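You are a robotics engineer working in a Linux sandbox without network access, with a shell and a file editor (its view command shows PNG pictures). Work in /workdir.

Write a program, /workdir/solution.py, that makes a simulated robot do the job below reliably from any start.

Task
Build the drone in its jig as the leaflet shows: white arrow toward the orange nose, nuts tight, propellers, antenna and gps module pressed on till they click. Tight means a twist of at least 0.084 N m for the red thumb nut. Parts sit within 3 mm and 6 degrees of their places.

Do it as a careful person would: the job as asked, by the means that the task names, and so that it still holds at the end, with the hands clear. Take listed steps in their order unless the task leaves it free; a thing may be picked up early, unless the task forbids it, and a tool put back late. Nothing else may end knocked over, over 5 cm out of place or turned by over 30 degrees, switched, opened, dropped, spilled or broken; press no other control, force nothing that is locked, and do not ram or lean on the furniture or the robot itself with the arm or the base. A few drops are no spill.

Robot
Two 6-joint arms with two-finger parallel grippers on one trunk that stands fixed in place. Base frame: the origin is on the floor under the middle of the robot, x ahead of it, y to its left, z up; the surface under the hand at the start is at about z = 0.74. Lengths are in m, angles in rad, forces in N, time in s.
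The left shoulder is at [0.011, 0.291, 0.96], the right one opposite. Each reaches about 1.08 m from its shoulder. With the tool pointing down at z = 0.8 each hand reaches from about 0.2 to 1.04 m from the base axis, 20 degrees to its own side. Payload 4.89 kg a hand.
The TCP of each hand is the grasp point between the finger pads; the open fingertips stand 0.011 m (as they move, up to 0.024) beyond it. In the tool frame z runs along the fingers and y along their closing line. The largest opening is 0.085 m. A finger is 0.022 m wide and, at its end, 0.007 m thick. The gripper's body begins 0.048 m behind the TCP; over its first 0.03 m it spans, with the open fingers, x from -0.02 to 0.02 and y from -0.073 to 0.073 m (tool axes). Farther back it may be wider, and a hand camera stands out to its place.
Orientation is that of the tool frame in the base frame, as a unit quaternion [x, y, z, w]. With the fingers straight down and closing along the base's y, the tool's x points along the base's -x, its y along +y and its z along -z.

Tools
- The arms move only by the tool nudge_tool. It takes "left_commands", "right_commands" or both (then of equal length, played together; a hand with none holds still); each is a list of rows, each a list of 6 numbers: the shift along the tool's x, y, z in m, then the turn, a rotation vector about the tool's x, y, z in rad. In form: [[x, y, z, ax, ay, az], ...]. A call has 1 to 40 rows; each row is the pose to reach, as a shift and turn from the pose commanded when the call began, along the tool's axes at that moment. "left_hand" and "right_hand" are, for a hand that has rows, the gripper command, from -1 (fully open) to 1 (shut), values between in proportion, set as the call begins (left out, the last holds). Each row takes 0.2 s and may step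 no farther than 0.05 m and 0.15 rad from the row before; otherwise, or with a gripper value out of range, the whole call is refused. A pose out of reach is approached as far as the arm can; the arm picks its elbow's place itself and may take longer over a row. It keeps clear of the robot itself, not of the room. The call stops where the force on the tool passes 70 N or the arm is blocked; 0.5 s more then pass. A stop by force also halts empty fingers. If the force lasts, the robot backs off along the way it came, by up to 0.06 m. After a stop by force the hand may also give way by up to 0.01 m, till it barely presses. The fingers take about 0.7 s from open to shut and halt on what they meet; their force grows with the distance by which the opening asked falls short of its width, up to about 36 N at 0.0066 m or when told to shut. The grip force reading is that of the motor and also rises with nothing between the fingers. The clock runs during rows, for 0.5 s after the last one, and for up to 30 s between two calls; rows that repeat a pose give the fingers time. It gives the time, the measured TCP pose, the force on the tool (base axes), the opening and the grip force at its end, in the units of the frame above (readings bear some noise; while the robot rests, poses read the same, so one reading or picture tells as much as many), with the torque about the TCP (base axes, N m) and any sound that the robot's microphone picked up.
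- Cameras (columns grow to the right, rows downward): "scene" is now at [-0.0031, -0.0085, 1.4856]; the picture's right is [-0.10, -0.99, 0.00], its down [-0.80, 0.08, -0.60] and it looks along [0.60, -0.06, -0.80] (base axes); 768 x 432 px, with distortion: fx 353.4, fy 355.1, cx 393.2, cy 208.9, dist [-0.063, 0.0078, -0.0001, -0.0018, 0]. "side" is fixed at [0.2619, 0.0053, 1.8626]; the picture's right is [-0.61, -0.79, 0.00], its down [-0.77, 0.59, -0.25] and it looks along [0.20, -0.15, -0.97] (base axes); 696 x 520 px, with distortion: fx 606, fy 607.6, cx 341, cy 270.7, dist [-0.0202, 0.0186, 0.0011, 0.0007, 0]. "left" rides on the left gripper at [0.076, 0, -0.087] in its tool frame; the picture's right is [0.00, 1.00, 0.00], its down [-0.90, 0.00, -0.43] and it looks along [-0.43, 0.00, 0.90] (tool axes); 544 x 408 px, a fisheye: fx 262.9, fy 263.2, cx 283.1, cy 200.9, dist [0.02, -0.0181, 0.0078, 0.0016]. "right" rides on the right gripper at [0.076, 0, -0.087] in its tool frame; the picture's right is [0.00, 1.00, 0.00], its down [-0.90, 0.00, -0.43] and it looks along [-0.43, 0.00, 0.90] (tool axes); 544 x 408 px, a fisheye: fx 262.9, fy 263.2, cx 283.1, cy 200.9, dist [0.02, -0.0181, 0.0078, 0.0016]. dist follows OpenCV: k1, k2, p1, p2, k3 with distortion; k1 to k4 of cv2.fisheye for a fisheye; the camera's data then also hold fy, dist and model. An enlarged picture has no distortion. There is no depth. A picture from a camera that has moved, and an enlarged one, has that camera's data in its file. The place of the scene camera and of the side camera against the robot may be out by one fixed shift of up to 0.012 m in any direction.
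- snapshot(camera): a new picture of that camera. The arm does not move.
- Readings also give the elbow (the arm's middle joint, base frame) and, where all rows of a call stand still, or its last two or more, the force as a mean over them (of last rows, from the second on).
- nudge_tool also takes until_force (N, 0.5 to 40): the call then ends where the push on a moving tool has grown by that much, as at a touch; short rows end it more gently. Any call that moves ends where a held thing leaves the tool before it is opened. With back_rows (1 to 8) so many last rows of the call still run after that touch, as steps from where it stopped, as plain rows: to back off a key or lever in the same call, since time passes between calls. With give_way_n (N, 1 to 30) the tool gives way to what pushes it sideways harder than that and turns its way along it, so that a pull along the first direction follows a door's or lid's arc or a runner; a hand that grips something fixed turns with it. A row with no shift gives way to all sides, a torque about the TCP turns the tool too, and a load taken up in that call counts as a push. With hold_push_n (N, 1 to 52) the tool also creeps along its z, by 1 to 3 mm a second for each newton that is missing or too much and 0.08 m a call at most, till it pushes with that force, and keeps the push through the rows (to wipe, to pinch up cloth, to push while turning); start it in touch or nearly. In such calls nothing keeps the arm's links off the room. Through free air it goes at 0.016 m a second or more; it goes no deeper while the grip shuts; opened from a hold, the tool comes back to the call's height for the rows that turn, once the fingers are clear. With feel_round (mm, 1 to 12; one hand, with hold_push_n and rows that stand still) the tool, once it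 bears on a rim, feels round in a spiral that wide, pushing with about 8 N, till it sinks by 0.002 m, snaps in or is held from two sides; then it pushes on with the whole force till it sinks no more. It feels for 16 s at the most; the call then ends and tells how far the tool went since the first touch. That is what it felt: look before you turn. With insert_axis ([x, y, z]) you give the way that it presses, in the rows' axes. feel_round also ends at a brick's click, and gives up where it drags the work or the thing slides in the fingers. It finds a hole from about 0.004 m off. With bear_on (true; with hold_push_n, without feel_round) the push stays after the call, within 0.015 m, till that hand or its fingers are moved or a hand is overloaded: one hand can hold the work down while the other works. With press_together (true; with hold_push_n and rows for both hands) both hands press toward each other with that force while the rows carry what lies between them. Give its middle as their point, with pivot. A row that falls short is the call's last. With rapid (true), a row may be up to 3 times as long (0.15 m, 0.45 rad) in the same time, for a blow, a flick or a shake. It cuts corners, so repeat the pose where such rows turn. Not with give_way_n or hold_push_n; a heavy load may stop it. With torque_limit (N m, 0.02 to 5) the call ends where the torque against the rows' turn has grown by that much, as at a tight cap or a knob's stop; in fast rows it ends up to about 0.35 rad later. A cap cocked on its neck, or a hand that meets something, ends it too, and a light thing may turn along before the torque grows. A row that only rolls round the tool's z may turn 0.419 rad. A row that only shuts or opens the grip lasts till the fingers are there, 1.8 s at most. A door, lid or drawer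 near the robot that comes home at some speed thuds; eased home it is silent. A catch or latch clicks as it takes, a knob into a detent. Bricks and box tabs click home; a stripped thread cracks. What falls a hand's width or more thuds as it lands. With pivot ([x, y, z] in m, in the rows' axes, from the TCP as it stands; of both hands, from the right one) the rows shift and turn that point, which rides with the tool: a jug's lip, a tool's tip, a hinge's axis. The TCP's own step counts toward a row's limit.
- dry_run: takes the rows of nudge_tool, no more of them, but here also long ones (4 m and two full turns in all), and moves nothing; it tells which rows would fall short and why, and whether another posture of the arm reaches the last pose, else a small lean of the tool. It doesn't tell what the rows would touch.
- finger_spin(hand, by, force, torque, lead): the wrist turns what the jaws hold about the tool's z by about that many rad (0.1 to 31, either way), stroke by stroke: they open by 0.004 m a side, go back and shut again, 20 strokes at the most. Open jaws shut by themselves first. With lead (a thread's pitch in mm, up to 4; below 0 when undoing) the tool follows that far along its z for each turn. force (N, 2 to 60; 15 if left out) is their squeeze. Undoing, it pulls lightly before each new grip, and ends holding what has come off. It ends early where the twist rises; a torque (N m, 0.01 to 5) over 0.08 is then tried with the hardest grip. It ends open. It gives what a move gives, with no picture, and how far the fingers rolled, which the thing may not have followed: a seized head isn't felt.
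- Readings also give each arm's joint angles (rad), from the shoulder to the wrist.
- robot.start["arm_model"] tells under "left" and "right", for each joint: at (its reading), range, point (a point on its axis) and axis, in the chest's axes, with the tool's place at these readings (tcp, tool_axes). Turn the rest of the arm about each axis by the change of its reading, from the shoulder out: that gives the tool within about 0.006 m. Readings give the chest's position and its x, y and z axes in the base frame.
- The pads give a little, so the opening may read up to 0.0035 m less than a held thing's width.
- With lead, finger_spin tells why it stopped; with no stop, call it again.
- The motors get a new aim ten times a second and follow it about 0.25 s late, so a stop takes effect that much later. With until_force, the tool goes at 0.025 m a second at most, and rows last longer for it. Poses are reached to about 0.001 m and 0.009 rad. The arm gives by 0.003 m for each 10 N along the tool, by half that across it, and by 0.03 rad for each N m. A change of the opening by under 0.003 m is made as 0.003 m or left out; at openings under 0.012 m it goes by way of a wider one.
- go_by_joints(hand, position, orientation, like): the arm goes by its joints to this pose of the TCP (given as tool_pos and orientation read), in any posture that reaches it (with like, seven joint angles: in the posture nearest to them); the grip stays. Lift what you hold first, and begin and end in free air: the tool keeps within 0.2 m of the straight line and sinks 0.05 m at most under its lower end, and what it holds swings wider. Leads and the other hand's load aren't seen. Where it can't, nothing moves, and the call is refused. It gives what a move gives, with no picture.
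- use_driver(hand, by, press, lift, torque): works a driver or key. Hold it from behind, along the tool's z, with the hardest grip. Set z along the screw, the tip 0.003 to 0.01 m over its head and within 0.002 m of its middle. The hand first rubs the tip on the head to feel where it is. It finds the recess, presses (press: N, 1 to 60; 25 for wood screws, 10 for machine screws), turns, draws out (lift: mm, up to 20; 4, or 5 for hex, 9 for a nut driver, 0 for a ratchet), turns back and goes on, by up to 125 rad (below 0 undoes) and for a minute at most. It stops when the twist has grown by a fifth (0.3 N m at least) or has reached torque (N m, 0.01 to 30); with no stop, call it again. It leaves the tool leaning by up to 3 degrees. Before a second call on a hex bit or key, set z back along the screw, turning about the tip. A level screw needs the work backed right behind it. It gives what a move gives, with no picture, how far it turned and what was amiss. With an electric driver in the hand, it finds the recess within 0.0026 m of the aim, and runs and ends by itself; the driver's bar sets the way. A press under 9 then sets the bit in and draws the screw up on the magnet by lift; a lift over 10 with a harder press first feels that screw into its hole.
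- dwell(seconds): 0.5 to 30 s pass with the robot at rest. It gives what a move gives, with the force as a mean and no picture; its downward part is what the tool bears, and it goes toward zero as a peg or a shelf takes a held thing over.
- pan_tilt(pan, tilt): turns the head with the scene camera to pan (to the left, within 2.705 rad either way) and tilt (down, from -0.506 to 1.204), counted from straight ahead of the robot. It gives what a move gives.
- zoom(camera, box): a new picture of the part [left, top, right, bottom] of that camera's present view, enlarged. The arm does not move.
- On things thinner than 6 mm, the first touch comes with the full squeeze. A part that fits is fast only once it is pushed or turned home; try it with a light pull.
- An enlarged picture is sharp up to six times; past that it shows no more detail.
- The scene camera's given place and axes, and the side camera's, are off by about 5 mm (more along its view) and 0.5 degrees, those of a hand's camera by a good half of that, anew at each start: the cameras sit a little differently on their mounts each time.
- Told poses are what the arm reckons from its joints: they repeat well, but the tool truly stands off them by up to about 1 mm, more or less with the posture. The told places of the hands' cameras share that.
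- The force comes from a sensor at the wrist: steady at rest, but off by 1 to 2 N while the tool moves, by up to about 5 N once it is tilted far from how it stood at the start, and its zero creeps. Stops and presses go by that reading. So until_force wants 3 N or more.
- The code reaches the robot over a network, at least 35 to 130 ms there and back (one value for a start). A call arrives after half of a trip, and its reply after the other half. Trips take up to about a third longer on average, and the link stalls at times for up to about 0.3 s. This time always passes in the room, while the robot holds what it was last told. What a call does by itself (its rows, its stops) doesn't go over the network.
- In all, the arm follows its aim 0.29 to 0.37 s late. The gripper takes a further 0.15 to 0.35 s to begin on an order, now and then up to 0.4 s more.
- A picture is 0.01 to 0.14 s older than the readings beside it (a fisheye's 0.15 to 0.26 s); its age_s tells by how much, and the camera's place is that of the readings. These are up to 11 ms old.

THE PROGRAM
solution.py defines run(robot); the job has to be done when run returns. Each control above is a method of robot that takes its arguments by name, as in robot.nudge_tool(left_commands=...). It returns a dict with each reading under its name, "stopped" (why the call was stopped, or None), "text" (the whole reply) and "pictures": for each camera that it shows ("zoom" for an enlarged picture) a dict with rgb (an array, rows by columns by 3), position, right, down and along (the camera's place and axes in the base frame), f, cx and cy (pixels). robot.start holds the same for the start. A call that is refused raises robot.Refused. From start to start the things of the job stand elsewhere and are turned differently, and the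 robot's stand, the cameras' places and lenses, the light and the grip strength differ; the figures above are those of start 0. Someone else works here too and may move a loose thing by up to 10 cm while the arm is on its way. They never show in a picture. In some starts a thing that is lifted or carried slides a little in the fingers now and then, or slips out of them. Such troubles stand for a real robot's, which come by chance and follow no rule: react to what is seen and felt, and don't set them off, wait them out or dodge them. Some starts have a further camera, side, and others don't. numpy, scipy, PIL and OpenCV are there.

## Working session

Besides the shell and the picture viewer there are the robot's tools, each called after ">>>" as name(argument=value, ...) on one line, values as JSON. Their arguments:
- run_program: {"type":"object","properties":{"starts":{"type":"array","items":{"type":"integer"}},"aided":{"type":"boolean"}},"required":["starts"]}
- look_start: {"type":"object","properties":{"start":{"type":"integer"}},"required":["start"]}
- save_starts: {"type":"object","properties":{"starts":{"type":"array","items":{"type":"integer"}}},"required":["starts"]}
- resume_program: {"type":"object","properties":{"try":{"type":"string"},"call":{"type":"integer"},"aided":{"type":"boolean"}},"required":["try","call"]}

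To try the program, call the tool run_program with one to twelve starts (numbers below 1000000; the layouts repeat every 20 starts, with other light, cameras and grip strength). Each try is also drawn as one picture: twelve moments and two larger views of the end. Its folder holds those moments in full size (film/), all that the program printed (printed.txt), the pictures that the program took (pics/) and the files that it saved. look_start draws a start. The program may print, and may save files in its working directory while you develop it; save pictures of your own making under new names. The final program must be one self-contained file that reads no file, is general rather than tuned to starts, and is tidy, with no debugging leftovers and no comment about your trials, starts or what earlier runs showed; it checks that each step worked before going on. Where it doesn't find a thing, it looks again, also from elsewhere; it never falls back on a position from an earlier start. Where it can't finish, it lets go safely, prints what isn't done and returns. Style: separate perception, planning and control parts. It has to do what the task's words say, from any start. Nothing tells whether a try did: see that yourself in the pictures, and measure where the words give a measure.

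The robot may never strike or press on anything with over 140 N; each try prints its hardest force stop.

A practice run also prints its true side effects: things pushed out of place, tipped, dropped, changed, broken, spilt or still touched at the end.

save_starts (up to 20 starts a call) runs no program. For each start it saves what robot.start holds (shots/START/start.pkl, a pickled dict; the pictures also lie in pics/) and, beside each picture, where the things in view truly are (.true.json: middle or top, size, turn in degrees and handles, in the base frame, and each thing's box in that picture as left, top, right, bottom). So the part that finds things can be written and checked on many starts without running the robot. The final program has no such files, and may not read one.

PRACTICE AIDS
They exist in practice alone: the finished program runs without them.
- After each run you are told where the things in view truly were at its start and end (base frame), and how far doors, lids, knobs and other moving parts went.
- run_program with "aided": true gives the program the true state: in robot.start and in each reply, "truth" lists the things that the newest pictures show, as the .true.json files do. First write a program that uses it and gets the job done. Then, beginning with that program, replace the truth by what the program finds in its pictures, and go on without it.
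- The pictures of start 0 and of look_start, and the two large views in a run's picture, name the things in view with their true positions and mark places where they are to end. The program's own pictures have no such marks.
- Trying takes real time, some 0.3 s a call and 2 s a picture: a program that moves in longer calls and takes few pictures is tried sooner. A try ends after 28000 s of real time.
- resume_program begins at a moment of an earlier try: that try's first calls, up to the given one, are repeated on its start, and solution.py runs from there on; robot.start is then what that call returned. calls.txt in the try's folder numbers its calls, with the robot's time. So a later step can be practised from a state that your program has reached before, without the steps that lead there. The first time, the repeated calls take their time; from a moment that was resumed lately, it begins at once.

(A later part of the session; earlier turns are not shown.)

```bash
cd /workdir; cat src/a_geometry.py src/b_kit.py
```

```text
"""Builds the four-inch drone in its jig, step by step as the leaflet shows.

Lengths are in mm and poses are 4 x 4 matrices; only the Hand and the cameras convert to the
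robot's units.  The parts of the program: geometry, the kit's shapes, perception, planning,
control, and the assembly steps that tie them together.
"""
import itertools
from collections import Counter
from copy import copy
from dataclasses import dataclass, replace
from functools import cached_property, lru_cache

import cv2
import numpy as np
from scipy.optimize import least_squares
from scipy.spatial.distance import cdist
from scipy.spatial.transform import Rotation


# ======================================================================================
# Geometry
# ======================================================================================

def pose(position=(0, 0, 0), turn=(0, 0, 0)):
    """The pose with this position and this rotation vector."""
    matrix = np.eye(4)
    matrix[:3, :3] = cv2.Rodrigues(np.asarray(turn, float))[0]
    matrix[:3, 3] = position
    return matrix


def shift(x=0.0, y=0.0, z=0.0):
    return pose((x, y, z))


def spin(angle):
    return pose(turn=(0, 0, angle))


def pitch(angle):
    return pose(turn=(0, angle, 0))


def twist(vector):
    return pose(vector[:3], vector[3:6])


def untwist(matrix):
    return np.r_[matrix[:3, 3], Rotation.from_matrix(matrix[:3, :3]).as_rotvec()]


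def inverse(matrix):
    result = np.eye(4)
    result[:3, :3] = matrix[:3, :3].T
    result[:3, 3] = -matrix[:3, :3].T @ matrix[:3, 3]
    return result


def apply(matrix, points):
    return np.asarray(points, float) @ matrix[:3, :3].T + matrix[:3, 3]


def heading(matrix):
    """Direction of a pose's x axis, seen from above."""
    return float(np.arctan2(matrix[1, 0], matrix[0, 0]))


def tilt(matrix):
    """Angle by which a part's z axis is off the upward direction."""
    return float(np.arccos(np.clip(matrix[2, 2], -1, 1)))


def lean(matrix):
    """Angle by which a tool's z axis is off the downward direction."""
    return np.pi - tilt(matrix)


def angle_between(a, b):
    return float(np.arccos(np.clip((np.sum(a[:3, :3] * b[:3, :3]) - 1) / 2, -1, 1)))


def turned_like(matrix, other):
    """A pose, turned about its z axis to come closest to the other."""
    (xx, xy), (yx, yy) = (matrix[:3, :3].T @ other[:3, :3])[:2, :2]
    return matrix @ spin(np.arctan2(yx - xy, xx + yy))


def wrap(angle, period=2 * np.pi):
    return (angle + period / 2) % period - period / 2


def apart(a, b):
    """Distance of two poses or points, seen from above."""
    a, b = (np.asarray(v)[:2, 3] if np.ndim(v) == 2 else np.asarray(v)[:2] for v in (a, b))
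    return float(np.hypot(*(a - b)))


def circle(x, y, radius, count=16, phase=0.0):
    angles = phase + np.arange(count) * 2 * np.pi / count
    return np.c_[x + radius * np.cos(angles), y + radius * np.sin(angles)]


def rectangle(x0, x1, y0, y1):
    return np.array([[x0, y0], [x1, y0], [x1, y1], [x0, y1]], float)


def turned(points, angle):
    c, s = np.cos(angle), np.sin(angle)
    return np.asarray(points, float) @ np.array([[c, s], [-s, c]])


def at_height(points, z):
    points = np.atleast_2d(np.asarray(points, float))
    return np.c_[points, np.zeros(len(points)) + z]


def inside(outline, points):
    """Which points of the plane lie inside a polygon."""
    a, b = outline, np.roll(outline, -1, axis=0)
    x, y = points[:, :1], points[:, 1:2]
    spans = (a[:, 1] > y) != (b[:, 1] > y)
    slope = (b[:, 0] - a[:, 0]) / np.where(a[:, 1] == b[:, 1], 1, b[:, 1] - a[:, 1])
    return (spans & (x < a[:, 0] + (y - a[:, 1]) * slope)).sum(axis=1) % 2 == 1


def crosses(outline, starts, ends):
    """Which segments of the plane touch a polygon."""
    a, edge = outline, np.roll(outline, -1, axis=0) - outline
    way, gap = (ends - starts)[:, None], a - starts[:, None]
    det = way[..., 0] * edge[:, 1] - way[..., 1] * edge[:, 0]
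    det = np.where(np.abs(det) < 1e-9, 1e-9, det)
    s = (gap[..., 0] * edge[:, 1] - gap[..., 1] * edge[:, 0]) / det
    t = (gap[..., 0] * way[..., 1] - gap[..., 1] * way[..., 0]) / det
    return ((s >= 0) & (s <= 1) & (t >= 0) & (t <= 1)).any(axis=1) | inside(outline, starts)


# ======================================================================================
# The kit: shapes of the parts and their places as the leaflet shows them
# ======================================================================================

TABLE_Z = 740.0
MAT_Z = 750.0
BOLT, PIN = 31.82, 15.18            # half the spacing of the outer bolts and the inner pins
BOLT_TOP, PIN_TOP = 55.4, 41.5      # over the mat
CORNERS = [(1, 1), (-1, 1), (-1, -1), (1, -1)]
BOLT_TIPS = [(sx * half, sy * half, top) for half, top in ((BOLT, BOLT_TOP), (PIN, PIN_TOP)) for sx, sy in CORNERS]
MOTOR_X = 62.45                     # from an arm's outer hole to its motor
SOCKET_X = 18.9                     # from the tail mount's sleeves to its antenna socket
QUARTERS = [k * np.pi / 2 for k in range(4)]
ALL_ROUND = [k * np.pi / 12 for k in range(24)]
MAX_OPENING = 85.0
LEANS = (0.0, 0.15, -0.15, 0.3, -0.3)       # of the hand, to reach far or to pass something
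STEEP = (0.55, -1.0)                        # the most that the hand can lean close to the mat


@dataclass
class Solid:
    """A convex upright prism; with a bottom and a top for each corner, a warped sheet."""
    outline: np.ndarray
    bottom: float
    top: float
    colour: str

    @cached_property
    def corners(self):
        return np.vstack([at_height(self.outline, self.bottom), at_height(self.outline, self.top)])


def tip_length(opening):
    """How far the fingertips stand beyond the TCP."""
    return float(np.interp(opening, [0, 17, 30, 42, 64, 85], [24.1, 24.2, 23.6, 22.2, 17.9, 10.8]))


def gripper_solids(opening):
    """The fingers and the gripper's body, in tool axes."""
    tip, y = tip_length(opening), opening / 2
    solids = [Solid(rectangle(-22, 22, -opening / 2 - 35, opening / 2 + 35), -95, -48, None)]
    for s in (-1, 1):
        solids += [Solid(rectangle(-11.3, 11.3, y, y + 8) * [1, s], tip - 20, tip, None),
                   Solid(rectangle(-11.3, 11.3, y, y + 13) * [1, s], tip - 38, tip - 20, None),
                   Solid(rectangle(-15, 15, y + 0.5, y + 22) * [1, s], tip - 52, tip - 38, None),
                   Solid(rectangle(-20, 20, min(y + 0.5, 7 + y / 2), y + 40) * [1, s], -50, tip - 48, None)]
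    return solids


def tool_down(position, side):
    """Fingers straight down at position, with the camera standing toward side."""
    return shift(*position) @ spin(side) @ pose(turn=(np.pi, 0, 0))


@dataclass
class Grip:
    """A way to take a part."""
    tool: np.ndarray    # in the part's axes
    width: float
    cost: float
    lift: float         # how much higher the fingers may stay if something is in the way
    mounts: bool = True     # whether the part can be mounted in this grip, or only be put aside


def grips(tips, width, sides, leans=LEANS, cost=0.0, lift=2.0, rise=0.0):
    """Grips with the middle between the fingertips at tips; leaning fingers rise to spare their corners."""
    return [Grip(shift(*tips) @ tool_down((0, 0, rise * abs(np.sin(angle))), side) @ pitch(-angle)
                 @ shift(z=-tip_length(width)), width, cost + 9 * abs(angle), lift + 4 * abs(angle))
            for side in sides for angle in leans]


def pinches(middle, width, sides, cost=0.0):
    """Grips from all round, also by the pads' edges, for a part that has fallen over or into a corner."""
    return [Grip(shift(*middle) @ tool_down((0, 0, 0), side) @ pitch(-angle) @ shift(x, 0, 4 - tip_length(width)), width,
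                 cost + 3 + abs(x) / 2 + 9 * abs(angle) + 25 * abs(angle - np.clip(angle, *sorted(STEEP))), 3, False)
            for side in sides for angle in np.arange(-12, 13) / 4 for x in (0, -8, 8)]


class Shape:
    """A part's solids (for colour and cover) and its sharp edges (for measuring)."""

    def __init__(self, name, key, count=1, symmetry=1, rest=0.0, topples=False):
        self.name, self.count, self.symmetry = name, count, symmetry
        self.topples = topples                                      # whether a light knock lays it on its side
        self.rest = rest                                            # usual height over the mat
        self.key_colour, self.key_point, self.key_radius = key      # its most telling patch
        self.solids, self.grips = [], []
        self.leans = [0.0]                                          # usual pitches at rest
        self.points, self.tangents, self.rods = np.zeros((0, 3)), np.zeros((0, 3)), np.zeros((0, 7))

    def solid(self, outline, bottom, top, colour):
        self.solids.append(Solid(np.asarray(outline, float), bottom, top, colour))

    def edge(self, points, tangents):
        self.points = np.vstack([self.points, points])
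        self.tangents = np.vstack([self.tangents, tangents])

    def ring(self, x, y, z, radius):
        around = circle(0, 0, 1, int(np.clip(5 * radius, 12, 36)))
        self.edge(at_height([x, y] + radius * around, z), at_height(turned(around, np.pi / 2), 0))

    def path(self, corners, z, closed=False):
        corners = at_height(corners, z)
        for a, b in zip(corners, np.roll(corners, -1, axis=0) if closed else corners[1:]):
            length = np.linalg.norm(b - a)
            count = max(2, int(length / 2.5))
            share = (np.arange(count)[:, None] + 0.5) / count
            self.edge(a + share * (b - a), np.tile((b - a) / length, (count, 1)))

    def rod(self, start, end, radius):
        """The two sides of a cylinder, wherever it is seen from."""
        way = np.subtract(end, start)
        length = np.linalg.norm(way)
        self.rods = np.vstack([self.rods, [np.r_[point, way / length, s * radius] for s in (-1, 1)
                                           for point in np.linspace(start, end, max(3, int(length / 2)))]])

    def post(self, x, y, bottom, top, radius):
        self.rod((x, y, bottom), (x, y, top), radius)

    def edges(self, eye):
        """Edge points and their directions as seen from eye (in the part's axes)."""
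        middles, axes, radius = self.rods[:, :3], self.rods[:, 3:6], self.rods[:, 6:]
        across = np.cross(axes, eye - middles)
        distance = np.linalg.norm(across, axis=1, keepdims=True) + 1e-9
        sine, across = np.minimum(np.abs(radius) / distance, 1), across / distance
        sides = middles + radius * np.sqrt(1 - sine ** 2) * across + np.abs(radius) * sine * np.cross(across, axes)
        return np.vstack([self.points, sides]), np.vstack([self.tangents, axes])

    @cached_property
    def corners(self):
        return np.vstack([solid.corners for solid in self.solids])

    @cached_property
    def middle(self):
        return (self.corners.min(axis=0) + self.corners.max(axis=0)) / 2

    @cached_property
    def stubby(self):
        """Whether its edges lie too close together to show a slight tilt."""
        return np.ptp(np.vstack([self.points, self.rods[:, :3]]), axis=0).max() < 20


def add_star(shape, bottom, top, colour):
    """The outline that the three plates share: a square with four diagonal tabs."""
    half, tab, reach, bevel = 22.85, 8.0, 53.4, 5.2
    end = np.array([(reach - bevel, -tab), (reach, bevel - tab), (reach, tab - bevel), (reach - bevel, tab)])
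    notch = half - tab * np.sqrt(2)
    quarter = np.vstack([[half, notch], turned(end, np.pi / 4), [notch, half]])
    shape.path(np.vstack([turned(quarter, a) for a in QUARTERS]), top, closed=True)
    shape.solid(rectangle(-half, half, -half, half), bottom, top, colour)
    for angle in (np.pi / 4, -np.pi / 4):
        shape.solid(turned(np.vstack([end, -end]), angle), bottom, top, colour)


def make_frame():
    shape = Shape("base plate", ("orange", (33, 0, 13), 10))
    add_star(shape, 10, 13, "grey")
    nose = [(22.85, -11), (33.8, -11), (46.7, 0), (33.8, 11), (22.85, 11)]
    shape.solid(nose, 10, 13, "orange")
    shape.path(nose, 13)
    for sx, sy in CORNERS:
        shape.solid(circle(sx * BOLT, sy * BOLT, 1.9, 8), 13, BOLT_TOP - 1, None)
        shape.solid(circle(sx * PIN, sy * PIN, 1.5, 8), 13, PIN_TOP - 1, None)
        shape.post(sx * BOLT, sy * BOLT, 20, BOLT_TOP - 12, 1.87)
        shape.post(sx * BOLT, sy * BOLT, BOLT_TOP - 9, BOLT_TOP - 2, 1.98)
        shape.post(sx * PIN, sy * PIN, 19, PIN_TOP - 3, 1.5)
    return shape


def make_arm():
    """Origin: the underside of the outer hole; x runs to the motor."""
    shape = Shape("motor arm", ("purple", (MOTOR_X, 0, 16), 11), count=4, rest=13, topples=True)
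    side = np.array([(-34.9, 0), (-27.5, 6.92), (44.5, 6.92), (54.4, 12.9), (68.4, 12.9), (76.35, 5.94)])
    other = side[::-1] * [1, -1]
    clip = rectangle(12.7, 17.7, -3.5, 3.5)
    shape.solid(circle(MOTOR_X, 0, 8.2), -13, 0, "grey")
    shape.solid(np.vstack([side[:3], other[3:5]]), 0, 5, "grey")
    shape.solid(np.vstack([side[2:], other[:4]]), 0, 5, "grey")
    shape.solid(clip, 5, 6.75, "white")
    shape.solid(circle(MOTOR_X, 0, 11.7), 8.3, 19, "purple")
    shape.solid(circle(MOTOR_X, 0, 2.5, 8), 19, 28.5, None)
    for z in (0, 5):
        shape.path(np.vstack([side, other[:-1]]), z, closed=True)
    shape.path(clip, 6.75, closed=True)
    shape.ring(0, 0, 5, 2.57)
    shape.ring(-23.52, 0, 5, 2.1)
    shape.post(MOTOR_X, 0, 9.5, 17.5, 11.7)
    shape.post(MOTOR_X, 0, 21.5, 26.5, 2.48)
    for z, radius in ((8.3, 11.7), (18.66, 11.7), (19.64, 9.44), (20.77, 5.48), (29, 1.59)):
        shape.ring(MOTOR_X, 0, z, radius)
    shape.leans = [0.0, -0.14, -0.3]
    for x, width, cost in ((31, 13.8, 0), (20, 13.8, 1), (8, 13.8, 2), (61.4, 25.8, 4), (-12, 13.8, 8)):
        for toward, extra in ((np.pi, 0), (0, 8)):
            shape.grips += grips((x, 0, -3), width, [toward], cost=cost + extra, lift=4)
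    for z in (15.5, 18):
        shape.grips += pinches((MOTOR_X, 0, z), 23.4, ALL_ROUND[::3])
    shape.grips += pinches((31, 0, 2.5), 13.8, (0, np.pi))
    return shape


def make_plate(name, key, colour):
    shape = Shape(name, key, symmetry=4, rest=9)
    add_star(shape, 0, 2.5, colour)
    for sx, sy in CORNERS:
        shape.ring(sx * BOLT, sy * BOLT, 2.5, 2.55)
    shape.grips = grips((0, 0, -4.5), 45.7, QUARTERS, lift=3)
    for angle in ALL_ROUND[3::6]:
        shape.grips += pinches((*turned((42, 0), angle), 1), 16, (angle, angle + np.pi), cost=4)
    return shape


def make_clamp():
    shape = make_plate("clamp plate", ("silver", (0, 0, 2.5), 22), "silver")
    for sx, sy in CORNERS:
        shape.ring(sx * PIN, sy * PIN, 2.5, 2.03)
    return shape


def make_top():
    shape = make_plate("top plate", ("yellow", (0, 0, 7), 16), "grey")
    for angle in QUARTERS:
        shape.solid(turned(rectangle(12.7, 15.8, -15.8, 15.8), angle), 2.5, 6, "yellow")
    shape.path(rectangle(-15.8, 15.8, -15.8, 15.8), 7, closed=True)
    shape.path(rectangle(-12.72, 12.72, -12.72, 12.72), 6, closed=True)
    return shape


def add_grommets(shape):
    for sx, sy in CORNERS:
        shape.solid(circle(sx * PIN, sy * PIN, 3.36, 12), 5, 9, "white")
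        shape.solid(circle(sx * PIN, sy * PIN, 1.9, 8), 8.9, 9, None)
        for z, radius in itertools.product((0, 9), (1.94, 3.36)):
            shape.ring(sx * PIN, sy * PIN, z, radius)


def make_speed_controller():
    shape = Shape("speed controller", ("blue", (0, 0, 6), 20))
    half = 20.85
    shape.solid(np.vstack([turned([(half, -18), (half, 18)], a) for a in QUARTERS]), 3.5, 5.1, "blue")
    shape.solid(rectangle(-10.5, 10.5, -20.5, 20.5), 5.1, 7.5, "blue")
    shape.solid(rectangle(-28.5, -21.5, -8, 8), 2.5, 7.5, "yellow")
    for angle in QUARTERS:
        shape.path(turned([(half, -17), (half, 17)], angle), 5.1)
    for y in range(-8, 9, 4):
        shape.path(rectangle(16.8, 20, y - 1.4, y + 1.4), 5.15, closed=True)
    add_grommets(shape)
    shape.grips = grips((0, 0, 1.2), 2 * half, (0, np.pi), lift=1) + pinches((0, 0, 5), 2 * half, (0, np.pi))
    return shape


def make_flight_controller():
    shape = Shape("flight controller", ("green", (0, 0, 5), 18))
    half = 18.85
    arrow = [(-2, -2.55), (7.9, -2.55), (7.9, -7.05), (17.5, 0), (7.9, 7.05), (7.9, 2.55), (-2, 2.55)]
    chip, socket = rectangle(-15.9, -5.9, -5, 5), rectangle(-6, 6, 12.9, 18.8)
    shape.solid(rectangle(-half, half, -half, half), 3.3, 4.9, "green")
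    shape.solid(arrow[2:5], 4.9, 5.1, "white")
    shape.solid(rectangle(-2, 7.9, -2.55, 2.55), 4.9, 5.1, "white")
    shape.solid(chip, 4.9, 6.1, "grey")
    shape.solid(socket, 4.9, 8, "white")
    shape.solid(rectangle(-4.2, 4.2, -18.8, -12.2), 4.9, 8, "silver")
    for angle in QUARTERS:
        shape.path(turned([(half, -12), (half, 12)], angle), 4.9)
    for outline, z in ((arrow, 5.2), (chip, 6.1), (socket, 8)):
        shape.path(outline, z, closed=True)
    add_grommets(shape)
    shape.grips = grips((0, 0, 1.2), 2 * half, QUARTERS, lift=1) + pinches((0, 0, 5), 2 * half, QUARTERS)
    return shape


def make_bracket(name, colour, width):
    """Camera pod and tail mount: two sleeves, with the origin between them, carry a block on webs."""
    shape = Shape(name, (colour, (18, 0, 22), 12))
    for s in (-1, 1):
        shape.solid(np.array([(8, 11), (12, 12.5), (4.5, 29.5), (1.2, 27.5)]) * [1, s], 0, 20, colour)
        shape.solid(circle(0, s * BOLT, 5.16, 12), 0, 24, colour)
        for z, radius in itertools.product((0, 24), (2.45, 5.16)):
            shape.ring(0, s * BOLT, z, radius)
        shape.post(0, s * BOLT, 3, 22, 5.16)
    for side, cost in ((np.pi, 0), (0, 3)):
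        for angle in LEANS:
            shape.grips += grips((25 + 10 * abs(angle), 0, 8), width, [side], [angle], cost, lift=4, rise=4)
    for z in (6, 16):
        shape.grips += pinches((26, 0, z), width, (0, np.pi))
    for s in (-1, 1):
        shape.grips += pinches((0, s * (BOLT + 7), 14), 10.3, (np.pi / 2, -np.pi / 2), cost=8)
    return shape


def make_pod():
    shape = make_bracket("camera pod", "orange", 25.8)
    shape.solid(rectangle(8.5, 28.3, -12.4, 12.4), 1.0, 23.3, "orange")
    shape.solid(rectangle(28.3, 31.3, -6.3, 6.3), 9, 20.5, None)
    for z in (2.6, 21.85):
        for x in (10, 26.8):
            shape.rod((x, -9, z), (x, 9, z), 2)
        for y in (-10.87, 10.87):
            shape.rod((13, y, z), (25, y, z), 2)
    lens, around = shift(33.37, 0, 15.23) @ pitch(np.pi / 2 - 0.31), circle(0, 0, 1, 30)
    shape.edge(apply(lens, at_height(6.88 * around, 0)), at_height(turned(around, np.pi / 2), 0) @ lens[:3, :3].T)
    return shape


def make_tail():
    shape = make_bracket("tail mount", "teal", 23.8)
    shape.solid(rectangle(8, 27.82, -11.92, 11.92), 0, 21.9, "teal")
    shape.ring(SOCKET_X, 0, 21.9, 3.47)
    for x in (8, 27.82):
        shape.path([(x, -8), (x, 8)], 21.9)
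    for y in (-11.92, 11.92):
        shape.path([(11, y), (25, y)], 21.9)
    return shape


def make_nut():
    shape = Shape("thumb nut", ("red", (0, 0, 8), 6.5), count=4, symmetry=0, topples=True)
    shape.solid(circle(0, 0, 4, 8), 0, 2.5, "red")
    shape.solid(circle(0, 0, 6.5), 2.5, 11, "red")
    for z, radius in ((11, 2.29), (10.85, 6.55), (2.4, 6.75), (0, 4), (0, 2.29)):
        shape.ring(0, 0, z, radius)
    shape.post(0, 0, 4, 10, 6.88)
    shape.grips = grips((0, 0, 2.5), 13.2, ALL_ROUND, leans=[0.0]) + pinches((0, 0, 8), 13.2, ALL_ROUND)
    on_its_side = shift(z=5.5) @ pose(turn=(np.pi / 2, 0, 0))
    shape.grips += [replace(grip, tool=on_its_side @ grip.tool, cost=40) for grip in pinches((0, 0, 0), 11, (0, np.pi))]
    return shape


def make_gps():
    shape = Shape("gps module", ("white", (0, 0, 12), 13), symmetry=4)
    body, patch = rectangle(-12.4, 12.4, -12.4, 12.4), rectangle(-9, 9, -9, 9)
    shape.solid(body, 0, 13.4, "white")
    shape.solid(patch, 13.9, 14, "tan")
    for outline, z in ((body, 0.5), (body, 13.4), (patch, 14)):
        shape.path(outline, z, closed=True)
    shape.ring(0, 0, 14.45, 1.12)
    shape.grips = grips((0, 0, 6.5), 25, QUARTERS, lift=1.5, rise=4) + pinches((0, 0, 9), 25, QUARTERS)
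    return shape


def make_antenna():
    shape = Shape("antenna", ("red", (0, 0, 59), 8), symmetry=0, topples=True)
    shape.solid(circle(0, 0, 3, 8), 0, 13, "brass")
    shape.solid(circle(0, 0, 2.48, 8), 13, 48, "grey")
    shape.solid(circle(0, 0, 7.9), 48, 66, "red")
    shape.solid(circle(0, 0, 6), 66, 68, "red")
    shape.post(0, 0, 17, 46, 2.48)
    shape.post(0, 0, 49, 65, 7.9)
    for z, radius in ((48, 7.9), (66, 7.9), (68, 6)):
        shape.ring(0, 0, z, radius)
    shape.grips = grips((0, 0, 49), 15.8, ALL_ROUND, LEANS + STEEP, rise=4) + pinches((0, 0, 57), 15.8, ALL_ROUND)
    return shape


def make_propeller(colour, handedness):
    shape = Shape(f"{colour} propeller", (colour, (0, 0, 9), 28), count=2, symmetry=3)
    along = (8.5, 13, 19, 26, 34, 42, 47, 50)
    rims = [(np.c_[along, handedness * np.array(across)], np.array(z)) for across, z in (
        ((3.55, 4.66, 5.75, 6.0, 5.3, 3.85, 2.33, 0.55), (6.1, 7.05, 7.55, 7.3, 6.75, 6.13, 5.7, 5.25)),
        ((-2.9, -4.36, -5.85, -6.1, -5.6, -4.75, -3.76, -2.57), (2.6, 1.9, 1.4, 1.75, 2.5, 3.33, 3.9, 4.35)))]
    blade, heights = (np.concatenate([upper, lower[::-1]]) for upper, lower in zip(*rims))
    shape.grips = grips((0, 0, 8.5), 14.9, ALL_ROUND, LEANS[:3], lift=1, rise=8) + pinches((0, 0, 13), 14.9, ALL_ROUND)
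    for angle in ALL_ROUND[::8]:
        shape.solid(turned(blade * (1, 0.6), angle), 3.8, 5.2, colour)
        shape.solid(turned(blade, angle), heights, heights, colour)
        for rim, z in rims:
            shape.path(turned(rim, angle), z)
        shape.grips += pinches((*turned((27, 0), angle), 4.5), 12.2, (angle, angle + np.pi), cost=8)
    shape.solid(circle(0, 0, 7.46), 0, 15.2, colour)
    shape.solid(circle(0, 0, 3.44, 12), 16.4, 16.5, None)
    shape.post(0, 0, 8, 14.5, 7.46)
    for z, radius in ((16.5, 3.44), (15.2, 7.46), (10.8, 7.46), (0, 7.46)):
        shape.ring(0, 0, z, radius)
    return shape


FRAME, ARM, CLAMP, TOP = make_frame(), make_arm(), make_clamp(), make_top()
SPEED, FLIGHT, POD, TAIL = make_speed_controller(), make_flight_controller(), make_pod(), make_tail()
NUT, GPS, ANTENNA = make_nut(), make_gps(), make_antenna()
PINK, YELLOW = make_propeller("pink", 1), make_propeller("yellow", -1)
PARTS = [ARM, TOP, CLAMP, SPEED, FLIGHT, POD, TAIL, ANTENNA, NUT, GPS, PINK, YELLOW]


@dataclass(eq=False)
class Place:
    """Where a part goes: its seat in the axes of the part that carries it."""
    shape: Shape
    carrier: "Place"
    seat: np.ndarray
    depth: float                # how far above its seat the part meets its bolt, shaft or socket
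    fastening: str = "rest"     # rest, screw or click
    proud: float = 2.0          # how far above its seat the part may stop before it is fastened
    item: "Item" = None


def leaflet(base):
    """The leaflet's steps after the first; the places of one step may be filled in any order."""
    def on_bolts(shape, z, x=0.0, y=0.0, angle=0.0, top=BOLT_TOP):
        return Place(shape, base, shift(x, y, z) @ spin(angle), top - z)

    arms = [on_bolts(ARM, 13, sx * BOLT, sy * BOLT, np.arctan2(sy, sx)) for sx, sy in CORNERS]
    tail, top = on_bolts(TAIL, 20.5, -BOLT, angle=np.pi), on_bolts(TOP, 44.5)
    return [arms,
            [on_bolts(CLAMP, 18)],
            [on_bolts(SPEED, 20.5, top=PIN_TOP)],
            [on_bolts(FLIGHT, 29.5, top=PIN_TOP)],
            [on_bolts(POD, 20.5, BOLT), tail],
            [top],
            [replace(on_bolts(NUT, 47, sx * BOLT, sy * BOLT), fastening="screw", proud=6.4) for sx, sy in CORNERS],
            [Place(GPS, top, shift(z=2.5), 4.5, "click", 2.3)],
            [Place(ANTENNA, tail, shift(SOCKET_X, 0, 7.5), 14.4, "click", 4.8)],
            [Place(shape, arm, shift(MOTOR_X, 0, 20.8), 8.2, "click", 4.1)
             for shape, arm in zip([PINK, YELLOW, PINK, YELLOW], arms)]]
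```

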